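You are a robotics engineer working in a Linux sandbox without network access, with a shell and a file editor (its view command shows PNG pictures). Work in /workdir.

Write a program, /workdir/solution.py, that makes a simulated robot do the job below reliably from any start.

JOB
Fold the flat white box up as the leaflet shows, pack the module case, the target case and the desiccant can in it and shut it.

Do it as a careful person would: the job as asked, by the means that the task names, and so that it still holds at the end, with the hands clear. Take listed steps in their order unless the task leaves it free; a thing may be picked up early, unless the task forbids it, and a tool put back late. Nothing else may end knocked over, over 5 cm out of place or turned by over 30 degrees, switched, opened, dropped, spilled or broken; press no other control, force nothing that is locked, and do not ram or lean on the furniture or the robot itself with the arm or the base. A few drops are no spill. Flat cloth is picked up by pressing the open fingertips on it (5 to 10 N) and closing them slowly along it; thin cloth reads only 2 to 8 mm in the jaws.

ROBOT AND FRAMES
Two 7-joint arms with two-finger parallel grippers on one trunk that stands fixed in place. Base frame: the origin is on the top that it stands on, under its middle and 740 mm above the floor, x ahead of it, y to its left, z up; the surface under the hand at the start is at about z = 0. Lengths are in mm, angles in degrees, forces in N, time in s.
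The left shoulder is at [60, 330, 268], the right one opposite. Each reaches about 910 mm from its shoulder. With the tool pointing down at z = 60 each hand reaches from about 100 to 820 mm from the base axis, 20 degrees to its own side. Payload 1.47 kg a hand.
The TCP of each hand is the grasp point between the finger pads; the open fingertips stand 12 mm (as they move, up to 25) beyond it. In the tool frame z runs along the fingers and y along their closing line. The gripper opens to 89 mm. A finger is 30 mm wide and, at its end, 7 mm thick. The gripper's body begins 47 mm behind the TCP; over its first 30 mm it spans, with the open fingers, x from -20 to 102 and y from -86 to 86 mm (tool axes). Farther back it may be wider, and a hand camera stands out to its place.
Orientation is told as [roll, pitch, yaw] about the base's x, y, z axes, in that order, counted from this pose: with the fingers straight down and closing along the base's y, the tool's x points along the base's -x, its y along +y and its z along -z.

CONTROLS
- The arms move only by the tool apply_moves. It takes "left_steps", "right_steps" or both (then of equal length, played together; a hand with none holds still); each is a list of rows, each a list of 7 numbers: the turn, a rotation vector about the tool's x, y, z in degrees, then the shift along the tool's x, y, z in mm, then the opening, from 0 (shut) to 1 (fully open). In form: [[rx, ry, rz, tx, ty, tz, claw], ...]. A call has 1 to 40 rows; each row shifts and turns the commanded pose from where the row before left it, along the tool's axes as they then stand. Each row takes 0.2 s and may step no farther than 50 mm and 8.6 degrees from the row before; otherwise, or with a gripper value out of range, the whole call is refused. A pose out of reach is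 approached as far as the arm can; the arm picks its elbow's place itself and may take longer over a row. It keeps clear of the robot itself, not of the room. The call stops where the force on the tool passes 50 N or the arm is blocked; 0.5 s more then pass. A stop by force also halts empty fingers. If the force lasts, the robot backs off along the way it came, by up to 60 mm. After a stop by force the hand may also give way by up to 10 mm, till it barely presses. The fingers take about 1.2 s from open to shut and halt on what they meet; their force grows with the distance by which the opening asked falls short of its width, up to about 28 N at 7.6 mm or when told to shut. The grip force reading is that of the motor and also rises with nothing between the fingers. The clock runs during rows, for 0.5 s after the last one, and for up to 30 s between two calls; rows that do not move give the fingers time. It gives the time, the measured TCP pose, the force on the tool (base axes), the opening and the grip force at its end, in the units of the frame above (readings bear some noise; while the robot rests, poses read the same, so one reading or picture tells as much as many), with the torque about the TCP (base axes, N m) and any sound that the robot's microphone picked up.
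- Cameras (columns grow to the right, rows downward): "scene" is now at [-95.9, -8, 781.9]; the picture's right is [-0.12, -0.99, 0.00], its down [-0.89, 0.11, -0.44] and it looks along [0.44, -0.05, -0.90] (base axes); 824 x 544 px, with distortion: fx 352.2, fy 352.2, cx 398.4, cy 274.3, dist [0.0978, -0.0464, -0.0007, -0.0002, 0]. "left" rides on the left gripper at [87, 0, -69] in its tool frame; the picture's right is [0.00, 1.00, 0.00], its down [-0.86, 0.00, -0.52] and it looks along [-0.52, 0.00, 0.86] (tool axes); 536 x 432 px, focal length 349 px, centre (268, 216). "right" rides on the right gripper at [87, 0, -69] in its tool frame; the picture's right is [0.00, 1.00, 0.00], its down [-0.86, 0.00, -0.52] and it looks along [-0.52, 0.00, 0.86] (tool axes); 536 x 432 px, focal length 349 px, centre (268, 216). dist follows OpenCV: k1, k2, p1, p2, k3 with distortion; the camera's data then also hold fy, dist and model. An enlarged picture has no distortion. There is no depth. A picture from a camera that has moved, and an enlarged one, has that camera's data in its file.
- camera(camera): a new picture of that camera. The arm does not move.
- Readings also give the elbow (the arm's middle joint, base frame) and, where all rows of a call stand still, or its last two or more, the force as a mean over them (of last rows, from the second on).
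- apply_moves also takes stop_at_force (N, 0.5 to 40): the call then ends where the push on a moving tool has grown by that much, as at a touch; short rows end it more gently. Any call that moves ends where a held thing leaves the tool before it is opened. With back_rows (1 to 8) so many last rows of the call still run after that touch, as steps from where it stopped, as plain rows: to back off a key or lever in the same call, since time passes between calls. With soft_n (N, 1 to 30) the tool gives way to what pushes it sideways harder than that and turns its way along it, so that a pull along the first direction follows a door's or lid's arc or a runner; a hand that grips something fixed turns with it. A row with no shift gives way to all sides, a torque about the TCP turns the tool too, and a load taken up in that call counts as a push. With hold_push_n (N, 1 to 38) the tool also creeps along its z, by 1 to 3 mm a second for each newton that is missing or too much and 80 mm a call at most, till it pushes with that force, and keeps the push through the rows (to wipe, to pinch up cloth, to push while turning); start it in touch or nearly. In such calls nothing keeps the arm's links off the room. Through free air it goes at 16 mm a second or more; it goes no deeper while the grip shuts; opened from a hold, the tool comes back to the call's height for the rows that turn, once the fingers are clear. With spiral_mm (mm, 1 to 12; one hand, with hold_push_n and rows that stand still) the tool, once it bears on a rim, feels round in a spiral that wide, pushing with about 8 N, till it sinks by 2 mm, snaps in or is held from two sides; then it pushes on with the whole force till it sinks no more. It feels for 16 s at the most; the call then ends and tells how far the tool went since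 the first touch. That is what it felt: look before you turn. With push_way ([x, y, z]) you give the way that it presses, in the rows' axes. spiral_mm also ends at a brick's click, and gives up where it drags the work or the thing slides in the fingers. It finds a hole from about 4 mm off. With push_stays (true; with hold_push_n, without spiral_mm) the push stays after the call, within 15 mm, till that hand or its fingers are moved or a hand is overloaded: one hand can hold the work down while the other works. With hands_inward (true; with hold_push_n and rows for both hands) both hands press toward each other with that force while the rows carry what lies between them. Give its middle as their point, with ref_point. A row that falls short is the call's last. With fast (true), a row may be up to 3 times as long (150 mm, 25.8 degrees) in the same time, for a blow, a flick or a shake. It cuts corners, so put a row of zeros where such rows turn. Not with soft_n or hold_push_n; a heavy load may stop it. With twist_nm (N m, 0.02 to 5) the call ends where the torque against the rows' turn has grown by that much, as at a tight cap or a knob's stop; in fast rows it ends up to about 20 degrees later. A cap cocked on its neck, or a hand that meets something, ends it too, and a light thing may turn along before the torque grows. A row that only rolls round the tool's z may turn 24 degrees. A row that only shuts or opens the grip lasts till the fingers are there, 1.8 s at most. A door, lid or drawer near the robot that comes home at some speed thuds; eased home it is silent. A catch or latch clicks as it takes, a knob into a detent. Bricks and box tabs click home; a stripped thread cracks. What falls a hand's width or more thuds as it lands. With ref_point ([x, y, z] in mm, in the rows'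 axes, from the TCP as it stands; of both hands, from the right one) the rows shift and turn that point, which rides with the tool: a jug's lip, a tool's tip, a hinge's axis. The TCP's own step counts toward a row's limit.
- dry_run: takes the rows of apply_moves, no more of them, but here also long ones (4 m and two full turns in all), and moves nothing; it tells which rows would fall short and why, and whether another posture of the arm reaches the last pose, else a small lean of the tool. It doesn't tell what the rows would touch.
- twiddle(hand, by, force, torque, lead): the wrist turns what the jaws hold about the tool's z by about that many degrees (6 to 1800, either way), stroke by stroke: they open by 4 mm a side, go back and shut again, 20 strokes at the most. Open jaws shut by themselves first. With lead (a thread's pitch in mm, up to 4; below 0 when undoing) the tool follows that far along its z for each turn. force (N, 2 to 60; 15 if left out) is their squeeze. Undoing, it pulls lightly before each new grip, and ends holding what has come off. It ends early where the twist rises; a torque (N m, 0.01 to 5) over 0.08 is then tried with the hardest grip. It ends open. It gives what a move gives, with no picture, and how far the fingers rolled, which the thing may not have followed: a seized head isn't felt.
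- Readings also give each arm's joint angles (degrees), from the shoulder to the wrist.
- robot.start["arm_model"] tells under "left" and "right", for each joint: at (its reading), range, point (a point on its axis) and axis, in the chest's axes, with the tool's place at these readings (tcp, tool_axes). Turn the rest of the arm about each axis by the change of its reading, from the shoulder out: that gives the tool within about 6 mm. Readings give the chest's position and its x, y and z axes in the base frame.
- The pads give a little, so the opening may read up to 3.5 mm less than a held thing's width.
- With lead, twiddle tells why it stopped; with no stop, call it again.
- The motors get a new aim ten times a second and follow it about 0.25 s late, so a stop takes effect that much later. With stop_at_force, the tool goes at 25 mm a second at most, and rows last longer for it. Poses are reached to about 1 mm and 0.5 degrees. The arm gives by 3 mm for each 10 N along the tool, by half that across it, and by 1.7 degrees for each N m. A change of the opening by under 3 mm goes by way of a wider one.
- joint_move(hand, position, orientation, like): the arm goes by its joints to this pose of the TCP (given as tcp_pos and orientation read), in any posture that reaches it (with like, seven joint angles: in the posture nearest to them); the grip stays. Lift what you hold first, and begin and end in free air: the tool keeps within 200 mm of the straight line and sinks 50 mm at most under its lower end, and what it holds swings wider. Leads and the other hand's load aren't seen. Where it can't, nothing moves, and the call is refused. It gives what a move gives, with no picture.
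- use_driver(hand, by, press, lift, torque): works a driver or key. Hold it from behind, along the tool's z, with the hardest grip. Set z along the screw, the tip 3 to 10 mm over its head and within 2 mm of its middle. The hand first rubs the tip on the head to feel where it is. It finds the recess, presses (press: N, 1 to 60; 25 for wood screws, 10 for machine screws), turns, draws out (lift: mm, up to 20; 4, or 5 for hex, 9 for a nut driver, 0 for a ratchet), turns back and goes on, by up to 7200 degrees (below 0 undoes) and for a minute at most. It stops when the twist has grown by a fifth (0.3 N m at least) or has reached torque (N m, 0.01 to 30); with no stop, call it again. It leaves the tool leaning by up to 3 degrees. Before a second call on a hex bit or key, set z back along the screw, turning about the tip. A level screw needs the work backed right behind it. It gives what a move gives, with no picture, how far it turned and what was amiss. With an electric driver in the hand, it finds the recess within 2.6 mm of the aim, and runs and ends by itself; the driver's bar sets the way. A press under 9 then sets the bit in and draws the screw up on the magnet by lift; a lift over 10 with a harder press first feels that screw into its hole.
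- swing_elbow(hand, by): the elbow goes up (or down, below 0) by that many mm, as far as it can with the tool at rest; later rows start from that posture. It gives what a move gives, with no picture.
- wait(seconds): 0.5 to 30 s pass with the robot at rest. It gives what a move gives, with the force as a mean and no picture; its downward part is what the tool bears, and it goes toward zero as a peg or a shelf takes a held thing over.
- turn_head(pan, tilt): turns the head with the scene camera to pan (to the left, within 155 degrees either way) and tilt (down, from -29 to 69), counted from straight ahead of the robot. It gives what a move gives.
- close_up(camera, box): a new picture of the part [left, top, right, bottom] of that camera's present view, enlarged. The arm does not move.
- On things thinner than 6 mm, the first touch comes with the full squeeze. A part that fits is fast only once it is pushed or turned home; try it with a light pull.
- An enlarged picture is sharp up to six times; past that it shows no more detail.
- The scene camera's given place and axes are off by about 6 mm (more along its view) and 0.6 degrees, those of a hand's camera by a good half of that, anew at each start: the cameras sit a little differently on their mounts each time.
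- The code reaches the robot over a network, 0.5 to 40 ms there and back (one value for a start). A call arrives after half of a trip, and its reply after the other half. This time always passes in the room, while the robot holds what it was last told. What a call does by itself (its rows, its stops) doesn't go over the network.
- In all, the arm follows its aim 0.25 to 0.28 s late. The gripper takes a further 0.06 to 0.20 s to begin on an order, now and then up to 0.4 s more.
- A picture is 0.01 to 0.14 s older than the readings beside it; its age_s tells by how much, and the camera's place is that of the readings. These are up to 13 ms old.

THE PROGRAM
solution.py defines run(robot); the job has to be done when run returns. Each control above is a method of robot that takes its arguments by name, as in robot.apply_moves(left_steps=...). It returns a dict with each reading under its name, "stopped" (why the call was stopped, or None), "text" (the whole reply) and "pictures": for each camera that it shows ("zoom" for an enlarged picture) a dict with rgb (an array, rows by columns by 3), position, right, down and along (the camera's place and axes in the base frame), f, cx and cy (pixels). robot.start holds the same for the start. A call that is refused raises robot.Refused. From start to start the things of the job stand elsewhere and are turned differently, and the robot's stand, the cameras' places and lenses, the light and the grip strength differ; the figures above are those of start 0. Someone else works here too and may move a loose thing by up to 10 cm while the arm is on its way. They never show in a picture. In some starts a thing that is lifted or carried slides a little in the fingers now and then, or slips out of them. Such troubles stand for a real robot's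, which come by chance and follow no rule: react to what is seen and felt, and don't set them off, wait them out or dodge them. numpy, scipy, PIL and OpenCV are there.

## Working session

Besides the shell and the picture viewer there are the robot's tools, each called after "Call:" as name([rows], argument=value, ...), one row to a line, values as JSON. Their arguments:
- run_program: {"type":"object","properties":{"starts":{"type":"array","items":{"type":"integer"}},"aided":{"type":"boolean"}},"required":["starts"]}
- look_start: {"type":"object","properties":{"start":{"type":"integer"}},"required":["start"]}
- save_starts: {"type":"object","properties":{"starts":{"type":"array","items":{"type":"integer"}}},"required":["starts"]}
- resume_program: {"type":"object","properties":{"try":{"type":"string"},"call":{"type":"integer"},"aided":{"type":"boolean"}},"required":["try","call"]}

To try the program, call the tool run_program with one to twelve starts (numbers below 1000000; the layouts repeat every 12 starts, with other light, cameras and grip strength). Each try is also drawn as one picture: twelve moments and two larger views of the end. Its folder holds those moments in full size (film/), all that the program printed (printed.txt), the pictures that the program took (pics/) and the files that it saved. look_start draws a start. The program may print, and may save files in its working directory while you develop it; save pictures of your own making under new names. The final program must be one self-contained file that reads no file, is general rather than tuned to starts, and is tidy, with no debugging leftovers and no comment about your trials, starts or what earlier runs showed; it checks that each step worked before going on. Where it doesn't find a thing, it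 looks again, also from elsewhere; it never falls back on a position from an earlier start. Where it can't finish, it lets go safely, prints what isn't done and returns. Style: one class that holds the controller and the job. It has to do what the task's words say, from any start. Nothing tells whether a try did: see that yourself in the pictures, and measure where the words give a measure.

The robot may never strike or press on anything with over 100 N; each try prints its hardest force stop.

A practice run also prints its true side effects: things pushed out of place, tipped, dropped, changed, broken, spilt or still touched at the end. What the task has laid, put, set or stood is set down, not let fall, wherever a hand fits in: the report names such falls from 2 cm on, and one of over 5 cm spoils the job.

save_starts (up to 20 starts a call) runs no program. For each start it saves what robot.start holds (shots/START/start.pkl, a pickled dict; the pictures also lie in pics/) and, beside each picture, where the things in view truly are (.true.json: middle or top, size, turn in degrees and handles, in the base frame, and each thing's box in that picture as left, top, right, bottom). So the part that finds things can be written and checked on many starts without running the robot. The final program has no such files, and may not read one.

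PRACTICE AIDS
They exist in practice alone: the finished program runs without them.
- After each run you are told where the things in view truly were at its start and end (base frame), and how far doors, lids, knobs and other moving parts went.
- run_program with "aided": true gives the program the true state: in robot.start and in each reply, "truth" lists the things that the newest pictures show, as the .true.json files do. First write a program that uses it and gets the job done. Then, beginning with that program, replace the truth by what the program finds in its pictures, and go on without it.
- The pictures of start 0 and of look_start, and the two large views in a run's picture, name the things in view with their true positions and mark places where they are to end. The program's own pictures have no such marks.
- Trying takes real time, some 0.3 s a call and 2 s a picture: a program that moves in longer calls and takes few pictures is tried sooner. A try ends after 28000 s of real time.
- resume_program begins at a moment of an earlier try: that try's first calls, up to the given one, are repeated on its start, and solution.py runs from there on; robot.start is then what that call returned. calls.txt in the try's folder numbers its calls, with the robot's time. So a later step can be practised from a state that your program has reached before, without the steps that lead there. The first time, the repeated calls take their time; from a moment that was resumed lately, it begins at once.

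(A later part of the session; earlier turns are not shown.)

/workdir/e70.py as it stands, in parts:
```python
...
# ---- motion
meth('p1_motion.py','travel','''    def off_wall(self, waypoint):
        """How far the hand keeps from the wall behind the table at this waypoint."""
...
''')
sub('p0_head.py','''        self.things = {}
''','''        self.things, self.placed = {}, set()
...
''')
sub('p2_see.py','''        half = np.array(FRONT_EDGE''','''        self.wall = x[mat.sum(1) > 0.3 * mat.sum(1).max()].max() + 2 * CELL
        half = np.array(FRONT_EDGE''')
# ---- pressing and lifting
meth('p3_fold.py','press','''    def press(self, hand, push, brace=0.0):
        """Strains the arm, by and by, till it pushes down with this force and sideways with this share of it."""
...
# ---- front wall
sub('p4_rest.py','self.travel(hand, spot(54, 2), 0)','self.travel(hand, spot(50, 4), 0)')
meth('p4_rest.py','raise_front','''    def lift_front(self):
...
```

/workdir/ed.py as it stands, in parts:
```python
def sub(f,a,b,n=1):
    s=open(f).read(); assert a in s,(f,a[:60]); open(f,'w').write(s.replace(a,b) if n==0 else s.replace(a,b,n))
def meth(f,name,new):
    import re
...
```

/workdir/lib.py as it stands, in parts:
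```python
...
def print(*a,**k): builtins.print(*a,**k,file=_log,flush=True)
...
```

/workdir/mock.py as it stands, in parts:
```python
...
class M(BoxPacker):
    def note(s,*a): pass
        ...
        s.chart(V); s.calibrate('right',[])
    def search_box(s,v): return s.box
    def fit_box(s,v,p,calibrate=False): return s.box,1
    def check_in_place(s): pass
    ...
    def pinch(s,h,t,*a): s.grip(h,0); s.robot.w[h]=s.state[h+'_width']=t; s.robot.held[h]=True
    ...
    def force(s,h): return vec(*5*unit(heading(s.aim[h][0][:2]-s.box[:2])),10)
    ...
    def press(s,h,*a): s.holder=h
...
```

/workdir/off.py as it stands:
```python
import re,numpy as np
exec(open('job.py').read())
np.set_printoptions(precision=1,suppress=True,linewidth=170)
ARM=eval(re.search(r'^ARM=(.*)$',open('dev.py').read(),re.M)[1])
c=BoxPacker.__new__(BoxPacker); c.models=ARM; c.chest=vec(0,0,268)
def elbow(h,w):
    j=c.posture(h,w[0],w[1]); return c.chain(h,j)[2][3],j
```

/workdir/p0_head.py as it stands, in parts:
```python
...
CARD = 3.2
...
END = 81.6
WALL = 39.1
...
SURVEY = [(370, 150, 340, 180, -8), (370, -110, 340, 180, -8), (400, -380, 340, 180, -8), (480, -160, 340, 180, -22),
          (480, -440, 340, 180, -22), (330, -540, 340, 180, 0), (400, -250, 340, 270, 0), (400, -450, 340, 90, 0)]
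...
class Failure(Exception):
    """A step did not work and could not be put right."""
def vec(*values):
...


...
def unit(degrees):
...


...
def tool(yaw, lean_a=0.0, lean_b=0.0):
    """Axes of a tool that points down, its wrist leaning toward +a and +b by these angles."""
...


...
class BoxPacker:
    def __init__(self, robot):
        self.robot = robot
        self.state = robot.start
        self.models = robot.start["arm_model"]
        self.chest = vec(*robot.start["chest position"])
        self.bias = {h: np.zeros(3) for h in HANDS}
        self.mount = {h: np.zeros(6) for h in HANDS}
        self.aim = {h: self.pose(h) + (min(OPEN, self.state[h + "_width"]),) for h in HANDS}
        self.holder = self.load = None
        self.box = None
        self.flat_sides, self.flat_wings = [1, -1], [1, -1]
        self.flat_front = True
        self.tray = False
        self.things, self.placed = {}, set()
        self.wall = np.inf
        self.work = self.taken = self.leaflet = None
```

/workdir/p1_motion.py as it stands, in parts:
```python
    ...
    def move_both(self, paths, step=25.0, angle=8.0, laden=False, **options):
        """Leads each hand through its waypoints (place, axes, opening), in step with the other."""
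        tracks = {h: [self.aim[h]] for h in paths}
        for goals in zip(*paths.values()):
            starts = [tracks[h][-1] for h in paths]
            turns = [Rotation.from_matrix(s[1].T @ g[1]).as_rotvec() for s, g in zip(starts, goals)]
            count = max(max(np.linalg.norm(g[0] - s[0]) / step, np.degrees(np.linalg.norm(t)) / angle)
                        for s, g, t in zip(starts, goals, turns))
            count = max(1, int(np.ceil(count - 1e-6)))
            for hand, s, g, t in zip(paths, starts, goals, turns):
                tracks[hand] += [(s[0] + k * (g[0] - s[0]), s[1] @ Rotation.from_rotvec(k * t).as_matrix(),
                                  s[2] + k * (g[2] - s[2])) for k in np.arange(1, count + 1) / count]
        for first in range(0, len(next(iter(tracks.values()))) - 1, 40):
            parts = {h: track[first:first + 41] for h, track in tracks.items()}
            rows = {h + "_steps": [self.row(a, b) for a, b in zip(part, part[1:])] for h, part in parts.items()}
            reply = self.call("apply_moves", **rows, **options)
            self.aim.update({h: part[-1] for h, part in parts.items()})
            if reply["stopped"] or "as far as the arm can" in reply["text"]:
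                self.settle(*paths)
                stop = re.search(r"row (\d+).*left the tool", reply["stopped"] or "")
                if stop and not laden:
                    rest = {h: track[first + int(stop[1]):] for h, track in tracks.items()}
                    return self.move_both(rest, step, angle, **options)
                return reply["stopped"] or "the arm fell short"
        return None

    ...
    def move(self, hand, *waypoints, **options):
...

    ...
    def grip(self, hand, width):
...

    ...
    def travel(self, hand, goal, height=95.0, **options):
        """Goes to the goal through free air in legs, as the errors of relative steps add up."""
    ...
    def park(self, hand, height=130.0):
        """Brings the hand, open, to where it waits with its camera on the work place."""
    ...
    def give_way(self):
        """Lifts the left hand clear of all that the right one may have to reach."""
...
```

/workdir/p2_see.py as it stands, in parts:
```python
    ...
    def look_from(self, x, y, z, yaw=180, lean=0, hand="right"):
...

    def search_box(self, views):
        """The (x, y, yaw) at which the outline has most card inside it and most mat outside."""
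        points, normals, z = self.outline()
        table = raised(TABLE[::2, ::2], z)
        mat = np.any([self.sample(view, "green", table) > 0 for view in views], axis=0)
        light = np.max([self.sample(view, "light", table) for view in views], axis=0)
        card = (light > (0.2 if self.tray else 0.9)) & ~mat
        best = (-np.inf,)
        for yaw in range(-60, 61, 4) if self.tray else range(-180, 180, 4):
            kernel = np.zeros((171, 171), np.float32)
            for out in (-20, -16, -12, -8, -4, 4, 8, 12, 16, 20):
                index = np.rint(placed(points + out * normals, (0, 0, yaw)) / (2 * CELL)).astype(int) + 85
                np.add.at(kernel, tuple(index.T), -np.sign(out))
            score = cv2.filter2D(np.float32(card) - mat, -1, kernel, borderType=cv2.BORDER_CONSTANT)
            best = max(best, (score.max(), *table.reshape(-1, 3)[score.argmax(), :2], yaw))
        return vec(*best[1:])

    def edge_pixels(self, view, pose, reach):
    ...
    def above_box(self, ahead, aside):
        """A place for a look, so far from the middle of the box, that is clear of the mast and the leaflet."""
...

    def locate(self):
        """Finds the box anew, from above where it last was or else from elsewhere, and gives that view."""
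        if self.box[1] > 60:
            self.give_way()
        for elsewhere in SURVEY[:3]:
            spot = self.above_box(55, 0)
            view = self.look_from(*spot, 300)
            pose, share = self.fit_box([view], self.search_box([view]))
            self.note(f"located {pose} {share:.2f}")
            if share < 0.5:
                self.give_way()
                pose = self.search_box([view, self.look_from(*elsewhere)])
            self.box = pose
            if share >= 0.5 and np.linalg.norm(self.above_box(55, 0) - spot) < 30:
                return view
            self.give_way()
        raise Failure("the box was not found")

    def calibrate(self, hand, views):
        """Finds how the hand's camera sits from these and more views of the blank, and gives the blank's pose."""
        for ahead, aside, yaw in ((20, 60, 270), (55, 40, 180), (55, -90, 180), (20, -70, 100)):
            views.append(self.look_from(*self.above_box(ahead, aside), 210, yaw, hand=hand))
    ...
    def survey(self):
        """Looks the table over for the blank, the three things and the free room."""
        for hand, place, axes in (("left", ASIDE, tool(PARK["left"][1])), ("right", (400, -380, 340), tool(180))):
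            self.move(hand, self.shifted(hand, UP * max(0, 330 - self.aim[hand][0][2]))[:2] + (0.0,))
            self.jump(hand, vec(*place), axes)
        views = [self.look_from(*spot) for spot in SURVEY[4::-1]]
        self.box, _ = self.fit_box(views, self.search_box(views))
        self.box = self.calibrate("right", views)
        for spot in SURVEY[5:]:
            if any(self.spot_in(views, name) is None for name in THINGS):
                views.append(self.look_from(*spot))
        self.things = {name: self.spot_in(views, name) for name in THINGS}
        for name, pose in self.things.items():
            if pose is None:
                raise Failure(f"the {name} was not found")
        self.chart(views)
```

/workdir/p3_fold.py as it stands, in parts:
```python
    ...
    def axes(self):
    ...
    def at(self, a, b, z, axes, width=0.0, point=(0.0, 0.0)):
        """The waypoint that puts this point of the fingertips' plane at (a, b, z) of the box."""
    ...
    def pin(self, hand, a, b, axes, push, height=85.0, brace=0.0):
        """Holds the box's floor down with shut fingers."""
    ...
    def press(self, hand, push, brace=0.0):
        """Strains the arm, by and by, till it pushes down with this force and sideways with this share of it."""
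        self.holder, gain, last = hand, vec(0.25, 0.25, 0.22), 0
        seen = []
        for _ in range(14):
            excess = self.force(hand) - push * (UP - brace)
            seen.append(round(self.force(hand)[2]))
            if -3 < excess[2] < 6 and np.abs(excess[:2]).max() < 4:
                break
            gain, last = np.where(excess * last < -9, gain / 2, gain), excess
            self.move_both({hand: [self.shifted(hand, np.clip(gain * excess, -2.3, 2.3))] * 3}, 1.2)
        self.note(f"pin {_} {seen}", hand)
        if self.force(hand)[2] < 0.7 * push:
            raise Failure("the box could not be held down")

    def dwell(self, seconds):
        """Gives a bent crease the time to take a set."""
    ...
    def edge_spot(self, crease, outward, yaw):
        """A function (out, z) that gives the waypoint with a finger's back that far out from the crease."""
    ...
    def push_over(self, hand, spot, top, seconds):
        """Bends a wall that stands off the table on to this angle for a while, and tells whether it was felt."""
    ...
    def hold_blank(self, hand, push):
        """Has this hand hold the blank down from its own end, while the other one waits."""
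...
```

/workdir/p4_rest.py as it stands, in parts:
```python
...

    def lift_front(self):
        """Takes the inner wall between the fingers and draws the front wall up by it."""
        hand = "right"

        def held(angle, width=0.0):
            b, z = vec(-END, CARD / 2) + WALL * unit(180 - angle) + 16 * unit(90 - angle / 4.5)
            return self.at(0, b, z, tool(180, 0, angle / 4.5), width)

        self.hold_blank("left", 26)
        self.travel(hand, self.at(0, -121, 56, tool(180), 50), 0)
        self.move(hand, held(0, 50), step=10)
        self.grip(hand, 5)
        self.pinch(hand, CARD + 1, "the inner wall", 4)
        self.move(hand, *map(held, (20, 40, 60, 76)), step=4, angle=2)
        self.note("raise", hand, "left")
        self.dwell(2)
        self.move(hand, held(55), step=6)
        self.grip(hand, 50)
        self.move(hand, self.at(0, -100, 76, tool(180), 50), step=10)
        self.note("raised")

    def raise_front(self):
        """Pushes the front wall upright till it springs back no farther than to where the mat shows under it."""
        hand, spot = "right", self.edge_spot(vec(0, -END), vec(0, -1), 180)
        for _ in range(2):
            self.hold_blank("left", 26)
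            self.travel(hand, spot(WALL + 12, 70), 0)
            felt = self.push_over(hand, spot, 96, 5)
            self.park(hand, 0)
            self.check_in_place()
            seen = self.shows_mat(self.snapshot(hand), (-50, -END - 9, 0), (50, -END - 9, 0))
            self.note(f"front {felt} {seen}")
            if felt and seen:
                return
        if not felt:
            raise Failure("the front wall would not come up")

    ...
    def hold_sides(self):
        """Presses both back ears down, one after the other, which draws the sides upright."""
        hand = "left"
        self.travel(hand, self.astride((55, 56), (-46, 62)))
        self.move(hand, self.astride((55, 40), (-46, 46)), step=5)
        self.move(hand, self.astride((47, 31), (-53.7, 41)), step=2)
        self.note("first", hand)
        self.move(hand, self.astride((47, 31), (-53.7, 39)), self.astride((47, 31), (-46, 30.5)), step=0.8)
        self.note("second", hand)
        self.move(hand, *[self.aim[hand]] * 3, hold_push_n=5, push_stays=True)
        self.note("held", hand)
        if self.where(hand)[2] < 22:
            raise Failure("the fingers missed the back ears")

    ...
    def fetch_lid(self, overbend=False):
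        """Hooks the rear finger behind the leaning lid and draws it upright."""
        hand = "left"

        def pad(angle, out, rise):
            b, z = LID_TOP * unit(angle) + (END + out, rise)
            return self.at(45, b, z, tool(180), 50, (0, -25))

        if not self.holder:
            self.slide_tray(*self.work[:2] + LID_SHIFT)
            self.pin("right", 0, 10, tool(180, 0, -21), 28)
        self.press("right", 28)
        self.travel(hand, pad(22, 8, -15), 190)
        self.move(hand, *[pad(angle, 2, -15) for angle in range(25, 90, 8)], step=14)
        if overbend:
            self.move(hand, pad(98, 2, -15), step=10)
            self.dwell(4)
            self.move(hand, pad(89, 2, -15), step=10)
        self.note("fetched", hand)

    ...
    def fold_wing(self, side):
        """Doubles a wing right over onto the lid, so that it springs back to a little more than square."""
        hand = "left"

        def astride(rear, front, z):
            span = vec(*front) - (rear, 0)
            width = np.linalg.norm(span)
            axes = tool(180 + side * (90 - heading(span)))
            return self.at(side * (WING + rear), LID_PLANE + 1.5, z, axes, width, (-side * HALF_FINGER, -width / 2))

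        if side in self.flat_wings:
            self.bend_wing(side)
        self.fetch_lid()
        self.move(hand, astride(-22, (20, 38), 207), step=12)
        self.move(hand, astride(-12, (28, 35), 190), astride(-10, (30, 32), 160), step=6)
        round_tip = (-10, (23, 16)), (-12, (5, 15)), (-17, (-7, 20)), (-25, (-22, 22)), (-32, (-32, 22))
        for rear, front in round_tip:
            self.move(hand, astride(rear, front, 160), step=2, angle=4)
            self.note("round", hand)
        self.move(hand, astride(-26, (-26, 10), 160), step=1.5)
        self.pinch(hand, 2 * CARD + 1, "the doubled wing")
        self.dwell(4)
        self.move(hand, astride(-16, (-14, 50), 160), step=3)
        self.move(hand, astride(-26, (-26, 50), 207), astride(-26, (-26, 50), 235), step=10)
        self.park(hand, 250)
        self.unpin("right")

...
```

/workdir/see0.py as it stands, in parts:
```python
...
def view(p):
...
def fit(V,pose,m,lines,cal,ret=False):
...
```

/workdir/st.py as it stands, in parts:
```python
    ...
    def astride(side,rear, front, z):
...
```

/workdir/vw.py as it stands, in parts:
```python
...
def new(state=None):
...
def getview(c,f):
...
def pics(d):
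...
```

```bash
cd /workdir && for d in runs/06[02]_start*; do grep -E "\] (first|held) l" $d/log.txt | sed "s/^\[[0-9]* [0-9]*s\]/${d#*start}/; s/  */ /g; s/\[ /[/g; s/ FW=.*//" | paste - - | sed 's/first l at\[[^]]*\] F\[[^]]*\] w[0-9.]* | //; s/ LF=[0-9]* RF=[0-9]*//; s/\t[0-9]* held l/ ->/'; done; for d in runs/062_start47; do grep refit $d/log.txt | cut -c1-180; done
```

```text
24 LS=78 RS=90 LB=84 RB=85 -> at[0.4 83.3 30.2] F[0. 0.7 3.8] w79.5 | LS=89 RS=92 LF=86 RF=88 LB=84 RB=85
25 LS=80 RS=89 LB=84 RB=83 -> at[0.8 82.3 29.9] F[0.8 0.8 3.9] w81.1 | LS=91 RS=89 LF=87 RF=86 LB=84 RB=82
26 LS=79 RS=88 LB=84 RB=82 -> at[-0.1 83.4 30.2] F[-0.8 0.3 5.2] w78.8 | LS=92 RS=88 LF=88 RF=85 LB=85 RB=82
28 LS=78 RS=90 LB=84 RB=81 -> at[0.1 82.8 29.6] F[-0.6 0.6 4.4] w80.0 | LS=92 RS=90 LF=88 RF=85 LB=84 RB=82
28 LS=80 RS=91 LB=84 RB=84 -> at[2.2 82.7 30.3] F[0.6 -0.1 2.5] w80.9 | LS=88 RS=91 LF=85 RF=84 LB=84 RB=83
28 LS=81 RS=89 LB=84 RB=80 -> at[1.1 83.3 30.5] F[0.7 -1.2 3.8] w81.5 | LS=86 RS=88 LF=85 RF=84 LB=84 RB=81
29 LS=83 RS=88 LB=85 RB=84 -> at[0.6 83.9 30.1] F[0.1 0.6 4.4] w80.9 | LS=92 RS=89 LF=88 RF=84 LB=85 RB=84
30 LS=79 RS=90 LB=83 RB=83 -> at[0.8 82.8 30.1] F[-0.1 -0.6 4.2] w80.1 | LS=90 RS=90 LF=87 RF=87 LB=84 RB=84
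31 LS=81 RS=88 LB=86 RB=82 -> at[1.1 83.5 30.2] F[-0.2 0.4 4.2] w79.6 | LS=92 RS=89 LF=88 RF=84 LB=88 RB=82
33 LS=79 RS=92 LB=85 RB=86 -> at[0.8 82.5 30. ] F[-0.5 0.2 4.4] w79.8 | LS=90 RS=92 LF=87 RF=88 LB=86 RB=88
34 LS=78 RS=88 LB=86 RB=82 -> at[0.7 83.7 30.2] F[-0.5 0.9 4.3] w79.1 | LS=92 RS=88 LF=88 RF=86 LB=86 RB=81
35 LS=79 RS=90 LB=84 RB=82 -> at[0.8 82.4 29.9] F[-0. 0.6 4.4] w79.7 | LS=92 RS=90 LF=88 RF=87 LB=84 RB=81
37 LS=74 RS=87 LB=84 RB=83 -> at[1. 82. 30.6] F[0.3 0.8 3.5] w80.9 | LS=88 RS=89 LF=86 RF=86 LB=85 RB=83
38 LS=79 RS=88 LB=85 RB=82 -> at[0.3 82.8 30.3] F[-1. -0.5 6.2] w80.7 | LS=92 RS=89 LF=88 RF=86 LB=86 RB=83
39 LS=79 RS=91 LB=83 RB=84 -> at[0.8 82.9 29. ] F[-0.1 0.3 3.3] w79.2 | LS=92 RS=92 LF=88 RF=88 LB=84 RB=83
40 LS=72 RS=86 LB=84 RB=81 -> at[-0.4 83.3 30.2] F[0.4 0.1 3.5] w78.3 | LS=89 RS=87 LF=86 RF=84 LB=84 RB=79
41 LS=78 RS=91 LB=85 RB=82 -> at[0.4 84.1 30.1] F[0.4 0.2 4.5] w80.2 | LS=89 RS=92 LF=87 RF=88 LB=83 RB=81
42 LS=74 RS=89 LB=87 RB=83 -> at[0.8 83.7 29.7] F[0.3 -0.5 3.1] w79.1 | LS=91 RS=90 LF=89 RF=87 LB=87 RB=83
43 LS=78 RS=91 LB=84 RB=84 -> at[0.5 83.3 30.4] F[-0.1 0.8 3.6] w81.3 | LS=91 RS=90 LF=88 RF=87 LB=84 RB=84
44 LS=79 RS=89 LB=85 RB=83 -> at[1. 82.8 30. ] F[-0.3 1.4 3.3] w80.8 | LS=92 RS=88 LF=88 RF=85 LB=86 RB=83
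46 LS=73 RS=87 LB=87 RB=85 -> at[0.6 81.7 30.8] F[-0.2 0.5 3.2] w81.7 | LS=90 RS=86 LF=87 RF=85 LB=86 RB=84
47 LS=76 RS=87 LB=86 RB=83 -> at[0.4 82.4 30.3] F[-0.5 0.4 2.3] w80.5 | LS=91 RS=81 LF=88 RF=83 LB=87 RB=82
47 LS=74 RS=86 LB=86 RB=81 -> at[-0.2 83.7 30.4] F[-0.6 -0.2 2.9] w79.5 | LS=91 RS=88 LF=88 RF=86 LB=85 RB=81
[221 344s] refit [-0.7  1.8 -0.1] 0.50 | LS=77 RS=78 LB=86 RB=83 LW? FL? [237, 15, 2] 0.0 0
[252 394s] refit [ 0.8 -2.3  0.2] 0.31 | LS=80 RS=79 LF=39 RF=83 LB=86 RB=83 LW? FL? [237, 14, 2] 0.0 0
[264 418s] refit [ 0.   0.3 -0. ] 0.31 | LS=76 RS=78 LF=87 RF=83 LB=86 RB=83 LW? FL? [237, 14, 2] 0.0 0
```

```bash
cd /workdir && cat > e71.py <<'E'
from ed import *
sub('p4_rest.py','self.pin("right", 0, 10, tool(180, 0, -21), 28)','self.pin("right", 0, -12, tool(180, 0, -12), 28)')
sub('p4_rest.py','''        round_tip = (-10, (23, 16)), (-12, (5, 15)), (-17, (-7, 20)), (-25, (-22, 22)), (-32, (-32, 22))
        for rear, front in round_tip:
            self.move(hand, astride(rear, front, 160), step=2, angle=4)
            self.note("round", hand)
        self.move(hand, astride(-26, (-26, 10), 160), step=1.5)
''','''        for rear, front in (-10, (23, 16)), (-12, (5, 16)), (-17, (-7, 20)), (-21, (-18, 17)):
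            self.move(hand, astride(rear, front, 160), step=2, angle=4)
            self.note("round", hand)
        if side * self.force(hand) @ self.axes[:, 0] < 1.5:
            raise Failure("the wing slipped past the finger")
        self.move(hand, astride(-24, (-24, 10), 160), step=1.5)
        self.note("round", hand)
''')
meth('p4_rest.py','lift_front','''
    def lift_front(self):
        """Takes the inner wall between the fingers and draws the front wall up by it."""
        hand = "right"

        def held(angle, slip=0.0, width=0.0):
            lean = angle / 4.5
            b, z = vec(-END, CARD / 2) + WALL * unit(180 - angle) + (16 + slip - angle / 50) * unit(90 - lean)
            return self.at(0, b, z, tool(180, 0, lean), width)

        self.hold_blank("left", 26)
        self.travel(hand, self.at(0, -121, 56, tool(180), 50), 0)
        self.move(hand, held(0, width=50), step=10)
        self.grip(hand, 5)
        self.pinch(hand, CARD + 1, "the inner wall", 4)
        self.move(hand, *map(held, (20, 40, 60, 72)), step=4, angle=2)
        for slip in range(0, 10, 2):
            self.move(hand, held(76, slip), step=1)
            self.note("raise", hand, "left")
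            if self.force(hand)[2] < 0:
                break
        if self.state[hand + "_width"] < 1:
            raise Failure("the inner wall slipped from the fingers")
        self.dwell(2)
        self.move(hand, held(60, slip - 1), held(48, slip - 1), step=6)
        self.note("eased", hand, "left")
        self.grip(hand, 50)
        self.move(hand, self.at(0, -100, 76, tool(180), 50), step=10)
        self.note("raised")
''')
meth('p4_rest.py','raise_front','''
    def raise_front(self):
        """Pushes the front wall upright, so that it springs back no farther than halfway."""
        hand, spot = "right", self.edge_spot(vec(0, -END), vec(0, -1), 180)
        self.hold_blank("left", 26)
        self.travel(hand, spot(WALL + 12, 70), 0)
        if not self.push_over(hand, spot, 96, 5):
            raise Failure("the front wall would not come up")
        self.park(hand, 0)
        self.check_in_place()
''')
sub('p4_rest.py','(47, 31)','(47, 30.2)',0)
sub('p2_see.py','''    def search_box(self, views):
        """The (x, y, yaw) at which the outline has most card inside it and most mat outside."""''','''    def search_box(self, views):
        """Fits the outline where it has most card inside it and most mat outside, trying it either way round."""''')
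sub('p2_see.py','''        best = (-np.inf,)
        for yaw in range(-60, 61, 4) if self.tray else range(-180, 180, 4):
            kernel''','''
        def best_place(yaw):
            kernel''')
sub('p2_see.py','''            best = max(best, (score.max(), *table.reshape(-1, 3)[score.argmax(), :2], yaw))
        return vec(*best[1:])
''','''            return score.max(), *table.reshape(-1, 3)[score.argmax(), :2], yaw

        ranges = [range(-60, 61, 4)] if self.tray else [range(-88, 92, 4), range(92, 272, 4)]
        fits = [self.fit_box(views, vec(*max(map(best_place, yaws))[1:])) for yaws in ranges]
        return max(fits, key=lambda fit: fit[1])
''')
meth('p2_see.py','locate','''
    def locate(self):
        """Finds the box anew, from above where it last was or else from elsewhere, and gives that view."""
        if self.box[1] > 60:
            self.give_way()
        for elsewhere in SURVEY[:3]:
            spot = self.above_box(55, 0)
            views = [self.look_from(*spot, 300)]
            pose, share = self.search_box(views)
            self.note(f"located {pose} {share:.2f}")
            if share < 0.55:
                self.give_way()
                pose, share = self.search_box(views + [self.look_from(*elsewhere)])
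                self.note(f"located again {pose} {share:.2f}")
            if share > 0.4:
                self.box = pose
                if np.linalg.norm(self.above_box(55, 0) - spot) < 30:
                    return views[0]
            self.give_way()
        raise Failure("the box was not found")
''')
sub('p2_see.py','self.box, _ = self.fit_box(views, self.search_box(views))','self.box, _ = self.search_box(views)')
sub('mock.py','def search_box(s,v): return s.box','def search_box(s,v): return s.box,1')
sub('p1_motion.py','''                if stop and not laden:
''','''                if stop and not laden:
                    if self.holder not in (None, *paths):
                        self.press(self.holder, *self.strain)
''')
sub('p3_fold.py','''        self.holder, gain, last = hand, vec(0.25, 0.25, 0.22), 0
''','''        self.holder, self.strain = hand, (push, brace)
        gain, last = vec(0.25, 0.25, 0.22), 0
''')
sub('p0_head.py','self.holder = self.load = None','self.holder = self.strain = self.load = None')
E
python3 e71.py; echo "def stage(c): c.run()" > st.py; ./mk2.sh; grep -n "box\[2\]" p*.py | cut -c1-150
cat > t2.py <<'E'
from vw import *
import sys
for d in sorted(glob.glob('runs/062_start*'))+sorted(glob.glob('runs/060_start*')):
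    c=new(); P=pics(d); ns=sorted(P)[:5]
    V=[getview(c,P[n]) for n in ns]
    F=[]; f0=c.fit_box
    c.fit_box=lambda *a:(F.append(f0(*a)),F[-1])[1]
    c.search_box(V); print(d[-2:],[(p,round(s,2)) for p,s in F],flush=True)
E
timeout 500 python3 t2.py
```

```text
23:58:17
p3_fold.py:5:        return turn("z", self.box[2])
p3_fold.py:184:        yaw = (self.box[2] + 90) % 360 - 90
p5_pack.py:156:        square, home = self.box[2] + 90, placed(THINGS[name]["home"], self.box)
36 [(array([144.07,  38.16,  -0.33]), 0.28), (array([138.57, 172.63, 183.97]), 0.73)]
37 [(array([ 181.3 , -139.21,   36.81]), 0.84), (array([ 95.48, -30.9 , 220.32]), 0.32)]
38 [(array([222.27,  16.98,  19.07]), 0.23), (array([176.9 , 146.87, 199.08]), 0.93)]
39 [(array([216.75, -81.41,  34.95]), 0.78), (array([135.29,  29.68, 218.43]), 0.32)]
40 [(array([157.15, 163.51,  17.76]), 0.82), (array([112.67, 294.75, 201.03]), 0.21)]
41 [(array([147.68,  64.15,   4.3 ]), 0.74), (array([133.52, 200.76, 187.58]), 0.28)]
42 [(array([126.45, 177.56,  -6.62]), 0.53), (array([129.29, 316.49, 172.18]), 0.27)]
43 [(array([185.85, -98.29, -15.38]), 0.37), (array([219.19,  34.  , 167.69]), 0.93)]
44 [(array([144.61,  41.85,  -9.44]), 0.3), (array([163.39, 175.64, 174.16]), 0.67)]
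45 [(array([175.96,  49.68,  46.82]), 0.7), (array([ 73.46, 142.86, 227.56]), 0.17)]
46 [(array([201.68, 115.66,  -3.69]), 0.27), (array([207.34, 253.09, 179.44]), 0.76)]
47 [(array([192.09,  17.07,  36.39]), 0.75), (array([118.76, 135.73, 216.56]), 0.3)]
24 [(array([144.46,  33.57,   0.15]), 0.23), (array([138.95, 168.28, 183.91]), 0.84)]
25 [(array([ 170.19, -139.24,   37.22]), 0.88), (array([ 82.98, -31.48, 221.38]), 0.26)]
26 [(array([219.86,  17.6 ,  15.66]), 0.3), (array([179.71, 149.37, 198.98]), 0.93)]
27 [(array([215.4 , -83.78,  34.87]), 0.92), (array([133.53,  26.95, 218.28]), 0.25)]
28 [(array([159.04, 163.01,  17.5 ]), 0.82), (array([114.75, 294.18, 200.45]), 0.2)]
29 [(array([151.46,  56.51,   4.14]), 0.78), (array([137.85, 191.8 , 187.43]), 0.24)]
30 [(array([132.67, 175.8 ,  -6.78]), 0.78), (array([146.42, 313.88, 176.45]), 0.21)]
31 [(array([ 182.58, -101.03,  -15.56]), 0.25), (array([215.99,  31.45, 167.45]), 1.0)]
33 [(array([184.82,  48.77,  46.48]), 0.7), (array([ 82.1 , 141.6 , 224.87]), 0.2)]
34 [(array([206.  , 112.7 ,  -3.66]), 0.26), (array([211.75, 251.15, 179.47]), 0.85)]
35 [(array([188.46,  17.43,  36.43]), 0.69), (array([101.59, 126.77, 220.13]), 0.22)]
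```

```bash
cd /workdir && timeout 300 python3 mock.py 9 | grep -vE "speed|J3"
```

```text
The box is folded, packed and shut.
9 calls 517 t 946 swings 23 [('left', -19, 156), ('right', -49, 32)]
    fold_ears/fold_ear l J4 -2 [151. 131.  37.]
    bend_wing/fetch_lid l arms -3 [297. -29. 228.]
    fold_wing/bend_wing l arms -24 [331.  -1. 184.]
    stage/fold_wing l arms -7 [194.  11. 229.]
    stage/bend_flap l elbow -74 [282. 149. 160.]
    bend_flap/park l elbow -133 [333. 207. 202.]
```

Call:
run_program(starts=[48,49,50,51,52,53,54,55,56,57,58,59], aided=true)

```text
start 48: the program ran to its end; ended at 742 s after 460 calls; force stops 0; side effects: none; picture: runs/065_start48/film.png
truly, at the start (base frame, mm): flat white box middle [139.0, 170.0, 2.0], turned -176.0 degrees; module case middle [517.0, -288.0, 10.0], turned -38.0 degrees; flat white box inside top [139.0, 168.0, 3.0], turned -176.0 degrees; target case middle [329.0, -383.0, 11.0], turned -169.0 degrees; desiccant can middle [308.0, -312.0, 14.0], turned -43.0 degrees; leaflet middle [448.0, 248.0, 133.0], turned -84.0 degrees; flat white box left back ear middle [252.0, 77.0, 2.0], turned to 0.0 degrees (shut 90.0, open 0.0); flat white box left lid wing middle [249.0, -23.0, 2.0], turned to 0.0 degrees (shut 90.0, open 0.0); flat white box left side middle [245.0, 177.0, 2.0], turned to 0.0 degrees (shut 90.0, open 0.0); hex key middle [499.0, -152.0, 1.0], turned -78.0 degrees; flat white box back wall middle [146.0, 69.0, 2.0], turned to -0.0 degrees (shut 90.0, open 0.0); flat white box lid middle [153.0, -27.0, 2.0], turned to 0.0 degrees (shut 90.0, open 0.0); flat white box left front ear middle [238.0, 279.0, 2.0], turned to 0.0 degrees (shut 90.0, open 0.0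); hex key middle [259.0, -212.0, 2.0], turned -104.0 degrees; flat white box lid flap middle [159.0, -118.0, 2.0], turned to 0.0 degrees (shut 90.0, open 0.0); flat white box front wall middle [132.0, 271.0, 2.0], turned to -0.0 degrees (shut 90.0, open 0.0)
truly, at the end (base frame, mm): flat white box middle [221.0, 16.0, 2.0], turned 0.0 degrees; module case middle [517.0, -288.0, 10.0], turned -38.0 degrees; flat white box inside top [221.0, 17.0, 3.0], turned 0.0 degrees; target case middle [329.0, -383.0, 11.0], turned -169.0 degrees; desiccant can middle [308.0, -312.0, 14.0], turned -43.0 degrees; leaflet middle [448.0, 248.0, 133.0], turned -84.0 degrees; hex key middle [260.0, -210.0, 2.0], turned -107.0 degrees; flat white box lid flap middle [220.0, 304.0, 2.0], turned to 0.0 degrees (shut 90.0, open 0.0); flat white box right lid wing middle [317.0, 216.0, 2.0], turned to 0.0 degrees (shut 90.0, open 0.0); flat white box right front ear middle [289.0, -66.0, 26.0], turned to 82.6 degrees (shut 90.0, open 0.0); flat white box inner wall middle [221.0, -131.0, 2.0], turned to -0.0 degrees (shut 90.0, open 0.0); flat white box wall top middle [221.0, -109.0, 2.0], turned to -0.0 degrees (shut 90.0, open 0.0); flat white box lid middle [220.0, 213.0, 2.0], turned to -0.3 degrees (shut 90.0, open 0.0); flat white box front wall middle [221.0, -86.0, 2.0], turned to 0.0 degrees (shut 90.0, open 0.0); hex key middle [499.0, -152.0, 1.0], turned -78.0 degrees; flat white box left front ear middle [154.0, -66.0, 26.0], turned to 83.4 degrees (shut 90.0, open 0.0)
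truly, parts that move: flat white box left back ear turns from 90 (shut) to 0 (open) degrees: 0 at the start, -2.4 to 146.4 on the way, 84 at the end; flat white box left lid wing turns from 90 (shut) to 0 (open) degrees: 0 at the start, 0 to 0 on the way, 0 at the end; flat white box left side turns from 90 (shut) to 0 (open) degrees: 0 at the start, 0 to 135.4 on the way, 77.2 at the end; flat white box back wall turns from 90 (shut) to 0 (open) degrees: -0 at the start, -2.6 to 0.3 on the way, 0.2 at the end; flat white box lid turns from 90 (shut) to 0 (open) degrees: 0 at the start, -1.5 to 0.1 on the way, -0.3 at the end; flat white box left front ear turns from 90 (shut) to 0 (open) degrees: 0 at the start, -2.4 to 144.1 on the way, 83.4 at the end; flat white box lid flap turns from 90 (shut) to 0 (open) degrees: 0 at the start, 0 to 0 on the way, 0 at the end; flat white box front wall turns from 90 (shut) to 0 (open) degrees: -0 at the start, -0 to 0.9 on the way, 0 at the end
Stopped because the inner wall did not bend. Not done: raising the front wall, locking the front wall, raising the lid, folding the wings and the flap, packing, shutting the box.

start 49: the program ran to its end; ended at 1124 s after 722 calls; force stops 2, the hardest at 57 N; side effects: none; picture: runs/065_start49/film.png
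truly, at the start (base frame, mm): flat white box middle [175.0, -138.0, 2.0], turned 37.0 degrees; module case middle [255.0, -563.0, 10.0], turned 169.0 degrees; flat white box inside top [174.0, -137.0, 3.0], turned 37.0 degrees; target case middle [280.0, -410.0, 11.0], turned -169.0 degrees; desiccant can middle [579.0, -316.0, 14.0], turned 58.0 degrees; leaflet middle [503.0, -39.0, 133.0], turned -87.0 degrees; flat white box right front ear middle [321.0, -156.0, 2.0], turned to 0.0 degrees (shut 90.0, open 0.0); flat white box right side middle [260.0, -74.0, 2.0], turned to 0.0 degrees (shut 90.0, open 0.0); flat white box right back ear middle [199.0, 6.0, 2.0], turned to 0.0 degrees (shut 90.0, open 0.0); flat white box front wall middle [236.0, -219.0, 2.0], turned to -0.0 degrees (shut 90.0, open 0.0); flat white box wall top middle [250.0, -237.0, 2.0], turned to 0.0 degrees (shut 90.0, open 0.0); flat white box inner wall middle [263.0, -255.0, 2.0], turned to 0.0 degrees (shut 90.0, open 0.0); test socket middle [100.0, -979.0, 6.0], turned -95.0 degrees; flat white box back wall middle [114.0, -57.0, 2.0], turned to -0.0 degrees (shut 90.0, open 0.0); test socket middle [182.0, -979.0, 6.0], turned -84.0 degrees; flat white box right lid wing middle [132.0, 80.0, 2.0], turned to 0.0 degrees (shut 90.0, open 0.0)
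truly, at the end (base frame, mm): flat white box middle [246.0, -4.0, 2.0], turned 0.0 degrees; module case middle [209.0, -3.0, 13.0], turned -90.0 degrees; flat white box inside top [246.0, -2.0, 3.0], turned 0.0 degrees; target case middle [285.0, -22.0, 14.0], turned 90.0 degrees; flat white box lid flap middle [245.0, 225.0, 138.0], turned to 57.6 degrees (shut 90.0, open 0.0); flat white box right lid wing middle [324.0, 161.0, 88.0], turned to 102.5 degrees (shut 90.0, open 0.0); flat white box lid middle [245.0, 168.0, 75.0], turned to -0.8 degrees (shut 90.0, open 0.0); flat white box wall top middle [247.0, -82.0, 41.0], turned to 84.6 degrees (shut 90.0, open 0.0); leaflet middle [492.0, -94.0, 154.0], turned -65.0 degrees; flat white box front wall middle [247.0, -85.0, 21.0], turned to 89.2 degrees (shut 90.0, open 0.0); flat white box inner wall middle [247.0, -78.0, 22.0], turned to 94.3 degrees (shut 90.0, open 0.0); hex key middle [352.0, -381.0, 2.0], turned -115.0 degrees; flat white box left lid wing middle [166.0, 160.0, 88.0], turned to 100.8 degrees (shut 90.0, open 0.0); flat white box right side middle [333.0, -3.0, 21.0], turned to 88.6 degrees (shut 90.0, open 0.0); flat white box back wall middle [246.0, 93.0, 14.0], turned to 39.8 degrees (shut 90.0, open 0.0); flat white box right back ear middle [311.0, 76.0, 21.0], turned to 87.0 degrees (shut 90.0, open 0.0)
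truly, parts that move: flat white box right front ear turns from 90 (shut) to 0 (open) degrees: 0 at the start, -2.9 to 137.6 on the way, 89.5 at the end; flat white box right side turns from 90 (shut) to 0 (open) degrees: 0 at the start, -0.1 to 135.7 on the way, 88.6 at the end; flat white box right back ear turns from 90 (shut) to 0 (open) degrees: 0 at the start, -2.9 to 149.6 on the way, 87 at the end; flat white box front wall turns from 90 (shut) to 0 (open) degrees: -0 at the start, -0 to 93.7 on the way, 89.2 at the end; flat white box wall top turns from 90 (shut) to 0 (open) degrees: 0 at the start, 0 to 126.2 on the way, 84.6 at the end; flat white box inner wall turns from 90 (shut) to 0 (open) degrees: 0 at the start, -7.9 to 108.7 on the way, 94.3 at the end; flat white box back wall turns from 90 (shut) to 0 (open) degrees: -0 at the start, -2 to 90.6 on the way, 39.8 at the end; flat white box right lid wing turns from 90 (shut) to 0 (open) degrees: 0 at the start, -0.2 to 172 on the way, 102.5 at the end
Stopped because the target case could not be taken. Not done: packing, shutting the box.

start 50: the program ran to its end; ended at 1264 s after 810 calls; force stops 1, the hardest at 50 N; side effects: none; picture: runs/065_start50/film.png
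truly, at the start (base frame, mm): flat white box middle [176.0, 149.0, 2.0], turned -161.0 degrees; module case middle [510.0, -83.0, 10.0], turned 142.0 degrees; flat white box inside top [177.0, 148.0, 3.0], turned -161.0 degrees; target case middle [387.0, -248.0, 11.0], turned 95.0 degrees; desiccant can middle [256.0, -283.0, 14.0], turned 160.0 degrees; leaflet middle [491.0, 256.0, 133.0], turned -95.0 degrees; flat white box left back ear middle [309.0, 89.0, 2.0], turned to 0.0 degrees (shut 90.0, open 0.0); flat white box left side middle [276.0, 184.0, 2.0], turned to 0.0 degrees (shut 90.0, open 0.0); hex key middle [291.0, -230.0, 2.0], turned -135.0 degrees; flat white box lid flap middle [271.0, -124.0, 2.0], turned to 0.0 degrees (shut 90.0, open 0.0); flat white box left lid wing middle [333.0, -8.0, 2.0], turned to 0.0 degrees (shut 90.0, open 0.0); flat white box left front ear middle [243.0, 281.0, 2.0], turned to 0.0 degrees (shut 90.0, open 0.0); hex key middle [499.0, -152.0, 1.0], turned -78.0 degrees; flat white box lid middle [241.0, -37.0, 2.0], turned to 0.0 degrees (shut 90.0, open 0.0); flat white box back wall middle [209.0, 54.0, 2.0], turned to -0.0 degrees (shut 90.0, open 0.0); flat white box right lid wing middle [150.0, -71.0, 2.0], turned to 0.0 degrees (shut 90.0, open 0.0)
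truly, at the end (base frame, mm): flat white box middle [253.0, 0.0, 2.0], turned 0.0 degrees; flat white box inside top [253.0, 2.0, 3.0], turned 0.0 degrees; target case middle [291.0, -20.0, 14.0], turned -90.0 degrees; desiccant can middle [291.0, 47.0, 17.0], turned 27.0 degrees; hex key middle [291.0, -230.0, 2.0], turned -135.0 degrees; leaflet middle [491.0, 256.0, 133.0], turned -95.0 degrees; flat white box wall top middle [253.0, -79.0, 41.0], turned to 85.8 degrees (shut 90.0, open 0.0); flat white box front wall middle [253.0, -82.0, 21.0], turned to 89.2 degrees (shut 90.0, open 0.0); flat white box inner wall middle [253.0, -75.0, 22.0], turned to 93.1 degrees (shut 90.0, open 0.0); flat white box lid flap middle [253.0, -70.0, 26.0], turned to 86.1 degrees (shut 90.0, open 0.0); hex key middle [499.0, -152.0, 1.0], turned -78.0 degrees; flat white box right side middle [340.0, 0.0, 21.0], turned to 88.9 degrees (shut 90.0, open 0.0); flat white box right lid wing middle [333.0, 5.0, 26.0], turned to 95.3 degrees (shut 90.0, open 0.0); flat white box lid middle [253.0, 7.0, 41.0], turned to 93.1 degrees (shut 90.0, open 0.0); flat white box right back ear middle [317.0, 79.0, 21.0], turned to 89.3 degrees (shut 90.0, open 0.0); flat white box back wall middle [253.0, 83.0, 21.0], turned to 86.8 degrees (shut 90.0, open 0.0)
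truly, parts that move: flat white box left back ear turns from 90 (shut) to 0 (open) degrees: 0 at the start, -4.8 to 144.7 on the way, 89.3 at the end; flat white box left side turns from 90 (shut) to 0 (open) degrees: 0 at the start, 0 to 136.6 on the way, 88.9 at the end; flat white box lid flap turns from 90 (shut) to 0 (open) degrees: 0 at the start, -2.1 to 110.3 on the way, 86.1 at the end; flat white box left lid wing turns from 90 (shut) to 0 (open) degrees: 0 at the start, 0 to 172 on the way, 100 at the end; flat white box left front ear turns from 90 (shut) to 0 (open) degrees: 0 at the start, -4.8 to 144.3 on the way, 89.5 at the end; flat white box lid turns from 90 (shut) to 0 (open) degrees: 0 at the start, -3.5 to 93.1 on the way, 93.1 at the end; flat white box back wall turns from 90 (shut) to 0 (open) degrees: -0 at the start, -2.5 to 90.7 on the way, 86.8 at the end; flat white box right lid wing turns from 90 (shut) to 0 (open) degrees: 0 at the start, 0 to 159.8 on the way, 95.3 at the end
The box is folded, packed and shut.

start 51: the program ran to its end; ended at 1215 s after 785 calls; force stops 0; side effects: none; picture: runs/065_start51/film.png
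truly, at the start (base frame, mm): flat white box middle [214.0, -83.0, 2.0], turned 35.0 degrees; module case middle [507.0, -382.0, 12.0], turned -86.0 degrees; flat white box inside top [213.0, -81.0, 3.0], turned 35.0 degrees; target case middle [227.0, -336.0, 13.0], turned -117.0 degrees; desiccant can middle [185.0, -421.0, 14.0], turned -39.0 degrees; leaflet middle [498.0, 105.0, 133.0], turned -82.0 degrees; flat white box right front ear middle [360.0, -106.0, 2.0], turned to 0.0 degrees (shut 90.0, open 0.0); flat white box right side middle [301.0, -22.0, 2.0], turned to 0.0 degrees (shut 90.0, open 0.0); flat white box wall top middle [285.0, -185.0, 2.0], turned to 0.0 degrees (shut 90.0, open 0.0); flat white box front wall middle [272.0, -166.0, 2.0], turned to -0.0 degrees (shut 90.0, open 0.0); flat white box inner wall middle [298.0, -203.0, 2.0], turned to 0.0 degrees (shut 90.0, open 0.0); flat white box right back ear middle [243.0, 60.0, 2.0], turned to 0.0 degrees (shut 90.0, open 0.0); hex key middle [482.0, -310.0, 1.0], turned -97.0 degrees; test socket middle [182.0, -879.0, 6.0], turned -84.0 degrees; test socket middle [100.0, -879.0, 6.0], turned -95.0 degrees; flat white box back wall middle [156.0, 0.0, 2.0], turned to -0.0 degrees (shut 90.0, open 0.0)
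truly, at the end (base frame, mm): flat white box middle [255.0, 0.0, 2.0], turned 0.0 degrees; flat white box inside top [255.0, 2.0, 3.0], turned 0.0 degrees; target case middle [291.0, -18.0, 14.0], turned 90.0 degrees; desiccant can middle [292.0, 46.0, 17.0], turned -40.0 degrees; flat white box wall top middle [255.0, -79.0, 41.0], turned to 85.1 degrees (shut 90.0, open 0.0); flat white box right front ear middle [317.0, -79.0, 21.0], turned to 89.5 degrees (shut 90.0, open 0.0); hex key middle [259.0, -312.0, 1.0], turned -104.0 degrees; flat white box front wall middle [255.0, -82.0, 21.0], turned to 89.2 degrees (shut 90.0, open 0.0); flat white box inner wall middle [255.0, -75.0, 22.0], turned to 93.8 degrees (shut 90.0, open 0.0); flat white box lid flap middle [255.0, -70.0, 25.0], turned to 85.9 degrees (shut 90.0, open 0.0); hex key middle [482.0, -310.0, 1.0], turned -97.0 degrees; flat white box right side middle [342.0, 0.0, 21.0], turned to 89.0 degrees (shut 90.0, open 0.0); flat white box right lid wing middle [334.0, 4.0, 26.0], turned to 102.1 degrees (shut 90.0, open 0.0); flat white box lid middle [255.0, 7.0, 40.0], turned to 93.3 degrees (shut 90.0, open 0.0); flat white box right back ear middle [320.0, 78.0, 21.0], turned to 89.4 degrees (shut 90.0, open 0.0); leaflet middle [498.0, 105.0, 133.0], turned -82.0 degrees
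truly, parts that move: flat white box right front ear turns from 90 (shut) to 0 (open) degrees: 0 at the start, -5.3 to 144.3 on the way, 89.5 at the end; flat white box right side turns from 90 (shut) to 0 (open) degrees: 0 at the start, 0 to 136.8 on the way, 89 at the end; flat white box wall top turns from 90 (shut) to 0 (open) degrees: 0 at the start, 0 to 126.4 on the way, 85.1 at the end; flat white box front wall turns from 90 (shut) to 0 (open) degrees: -0 at the start, -0.1 to 93.4 on the way, 89.2 at the end; flat white box inner wall turns from 90 (shut) to 0 (open) degrees: 0 at the start, -4.9 to 108.4 on the way, 93.8 at the end; flat white box right back ear turns from 90 (shut) to 0 (open) degrees: 0 at the start, -5.3 to 138.7 on the way, 89.4 at the end; flat white box back wall turns from 90 (shut) to 0 (open) degrees: -0 at the start, -2.4 to 90.6 on the way, 86.8 at the end; flat white box right lid wing turns from 90 (shut) to 0 (open) degrees: 0 at the start, -0.1 to 172 on the way, 102.1 at the end
The box is folded, packed and shut.

start 52: the program ran to its end; ended at 1687 s after 1146 calls; force stops 0; side effects: none; picture: runs/065_start52/film.png
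truly, at the start (base frame, mm): flat white box middle [159.0, 160.0, 2.0], turned 18.0 degrees; module case middle [597.0, -381.0, 10.0], turned 93.0 degrees; flat white box inside top [159.0, 162.0, 3.0], turned 18.0 degrees; target case middle [460.0, -285.0, 13.0], turned -125.0 degrees; desiccant can middle [459.0, -373.0, 14.0], turned 17.0 degrees; leaflet middle [514.0, 74.0, 133.0], turned -95.0 degrees; flat white box right front ear middle [291.0, 95.0, 2.0], turned to 0.0 degrees (shut 90.0, open 0.0); flat white box right side middle [261.0, 192.0, 2.0], turned to 0.0 degrees (shut 90.0, open 0.0); hex key middle [259.0, -312.0, 2.0], turned -104.0 degrees; hex key middle [478.0, -217.0, 1.0], turned -100.0 degrees; flat white box inner wall middle [204.0, 20.0, 2.0], turned to 0.0 degrees (shut 90.0, open 0.0); flat white box wall top middle [197.0, 42.0, 2.0], turned to 0.0 degrees (shut 90.0, open 0.0); flat white box front wall middle [190.0, 64.0, 2.0], turned to -0.0 degrees (shut 90.0, open 0.0); flat white box right back ear middle [230.0, 288.0, 2.0], turned to 0.0 degrees (shut 90.0, open 0.0); flat white box back wall middle [129.0, 257.0, 2.0], turned to -0.0 degrees (shut 90.0, open 0.0); flat white box left front ear middle [89.0, 30.0, 2.0], turned to 0.0 degrees (shut 90.0, open 0.0)
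truly, at the end (base frame, mm): flat white box middle [254.0, -2.0, 2.0], turned 0.0 degrees; module case middle [613.0, -285.0, 10.0], turned 93.0 degrees; flat white box inside top [254.0, 0.0, 3.0], turned 0.0 degrees; target case middle [460.0, -285.0, 13.0], turned -125.0 degrees; desiccant can middle [459.0, -373.0, 14.0], turned 17.0 degrees; flat white box lid flap middle [255.0, 223.0, 142.0], turned to 57.6 degrees (shut 90.0, open 0.0); flat white box right lid wing middle [334.0, 160.0, 90.0], turned to 102.6 degrees (shut 90.0, open 0.0); flat white box lid middle [255.0, 167.0, 77.0], turned to -0.1 degrees (shut 90.0, open 0.0); flat white box wall top middle [254.0, -80.0, 41.0], turned to 85.3 degrees (shut 90.0, open 0.0); hex key middle [259.0, -312.0, 2.0], turned -104.0 degrees; flat white box front wall middle [254.0, -84.0, 21.0], turned to 89.2 degrees (shut 90.0, open 0.0); flat white box inner wall middle [254.0, -77.0, 22.0], turned to 93.7 degrees (shut 90.0, open 0.0); hex key middle [478.0, -217.0, 1.0], turned -100.0 degrees; flat white box left lid wing middle [176.0, 160.0, 90.0], turned to 102.7 degrees (shut 90.0, open 0.0); flat white box right side middle [341.0, -2.0, 21.0], turned to 88.5 degrees (shut 90.0, open 0.0); flat white box back wall middle [255.0, 95.0, 14.0], turned to 40.7 degrees (shut 90.0, open 0.0)
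truly, parts that move: flat white box right front ear turns from 90 (shut) to 0 (open) degrees: 0 at the start, -4.1 to 139.2 on the way, 89.5 at the end; flat white box right side turns from 90 (shut) to 0 (open) degrees: 0 at the start, 0 to 136.2 on the way, 88.5 at the end; flat white box inner wall turns from 90 (shut) to 0 (open) degrees: 0 at the start, -8.5 to 109.2 on the way, 93.7 at the end; flat white box wall top turns from 90 (shut) to 0 (open) degrees: 0 at the start, 0 to 126.2 on the way, 85.3 at the end; flat white box front wall turns from 90 (shut) to 0 (open) degrees: -0 at the start, -0 to 93.5 on the way, 89.2 at the end; flat white box right back ear turns from 90 (shut) to 0 (open) degrees: 0 at the start, -4 to 142.5 on the way, 83.7 at the end; flat white box back wall turns from 90 (shut) to 0 (open) degrees: -0 at the start, -2.3 to 90.6 on the way, 40.7 at the end; flat white box left front ear turns from 90 (shut) to 0 (open) degrees: 0 at the start, -7.2 to 143.7 on the way, 89.5 at the end
Stopped because the module case could not be taken. Not done: packing, shutting the box.

start 53: the program ran to its end; ended at 1187 s after 769 calls; force stops 1, the hardest at 50 N; side effects: none; picture: runs/065_start53/film.png
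truly, at the start (base frame, mm): flat white box middle [151.0, 62.0, 2.0], turned 4.0 degrees; module case middle [413.0, -608.0, 10.0], turned -53.0 degrees; flat white box inside top [151.0, 63.0, 3.0], turned 4.0 degrees; target case middle [367.0, -454.0, 11.0], turned -54.0 degrees; leaflet middle [507.0, 48.0, 133.0], turned -96.0 degrees; flat white box right front ear middle [264.0, -33.0, 2.0], turned to 0.0 degrees (shut 90.0, open 0.0); test socket middle [182.0, -979.0, 6.0], turned -84.0 degrees; test socket middle [100.0, -979.0, 6.0], turned -95.0 degrees; flat white box right side middle [257.0, 69.0, 2.0], turned to 0.0 degrees (shut 90.0, open 0.0); hex key middle [259.0, -412.0, 2.0], turned -104.0 degrees; test socket middle [100.0, -1045.0, 6.0], turned -86.0 degrees; flat white box right back ear middle [249.0, 170.0, 2.0], turned to 0.0 degrees (shut 90.0, open 0.0); hex key middle [499.0, -352.0, 1.0], turned -78.0 degrees; flat white box wall top middle [160.0, -62.0, 2.0], turned to 0.0 degrees (shut 90.0, open 0.0); flat white box front wall middle [158.0, -39.0, 2.0], turned to -0.0 degrees (shut 90.0, open 0.0); flat white box inner wall middle [162.0, -85.0, 2.0], turned to 0.0 degrees (shut 90.0, open 0.0)
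truly, at the end (base frame, mm): flat white box middle [255.0, 0.0, 2.0], turned 0.0 degrees; flat white box inside top [255.0, 2.0, 3.0], turned 0.0 degrees; target case middle [292.0, -18.0, 14.0], turned 90.0 degrees; desiccant can middle [293.0, 49.0, 17.0], turned 8.0 degrees; flat white box wall top middle [255.0, -78.0, 41.0], turned to 85.4 degrees (shut 90.0, open 0.0); flat white box front wall middle [255.0, -82.0, 21.0], turned to 89.2 degrees (shut 90.0, open 0.0); flat white box inner wall middle [255.0, -74.0, 22.0], turned to 93.5 degrees (shut 90.0, open 0.0); flat white box lid flap middle [255.0, -70.0, 25.0], turned to 85.9 degrees (shut 90.0, open 0.0); flat white box right side middle [342.0, 1.0, 21.0], turned to 89.0 degrees (shut 90.0, open 0.0); flat white box right lid wing middle [334.0, 5.0, 26.0], turned to 102.2 degrees (shut 90.0, open 0.0); flat white box lid middle [255.0, 7.0, 40.0], turned to 93.3 degrees (shut 90.0, open 0.0); hex key middle [259.0, -412.0, 1.0], turned -104.0 degrees; flat white box right back ear middle [319.0, 79.0, 21.0], turned to 89.4 degrees (shut 90.0, open 0.0); flat white box back wall middle [254.0, 83.0, 21.0], turned to 86.9 degrees (shut 90.0, open 0.0); flat white box left lid wing middle [176.0, 4.0, 26.0], turned to 102.3 degrees (shut 90.0, open 0.0); flat white box left side middle [168.0, 0.0, 21.0], turned to 89.0 degrees (shut 90.0, open 0.0)
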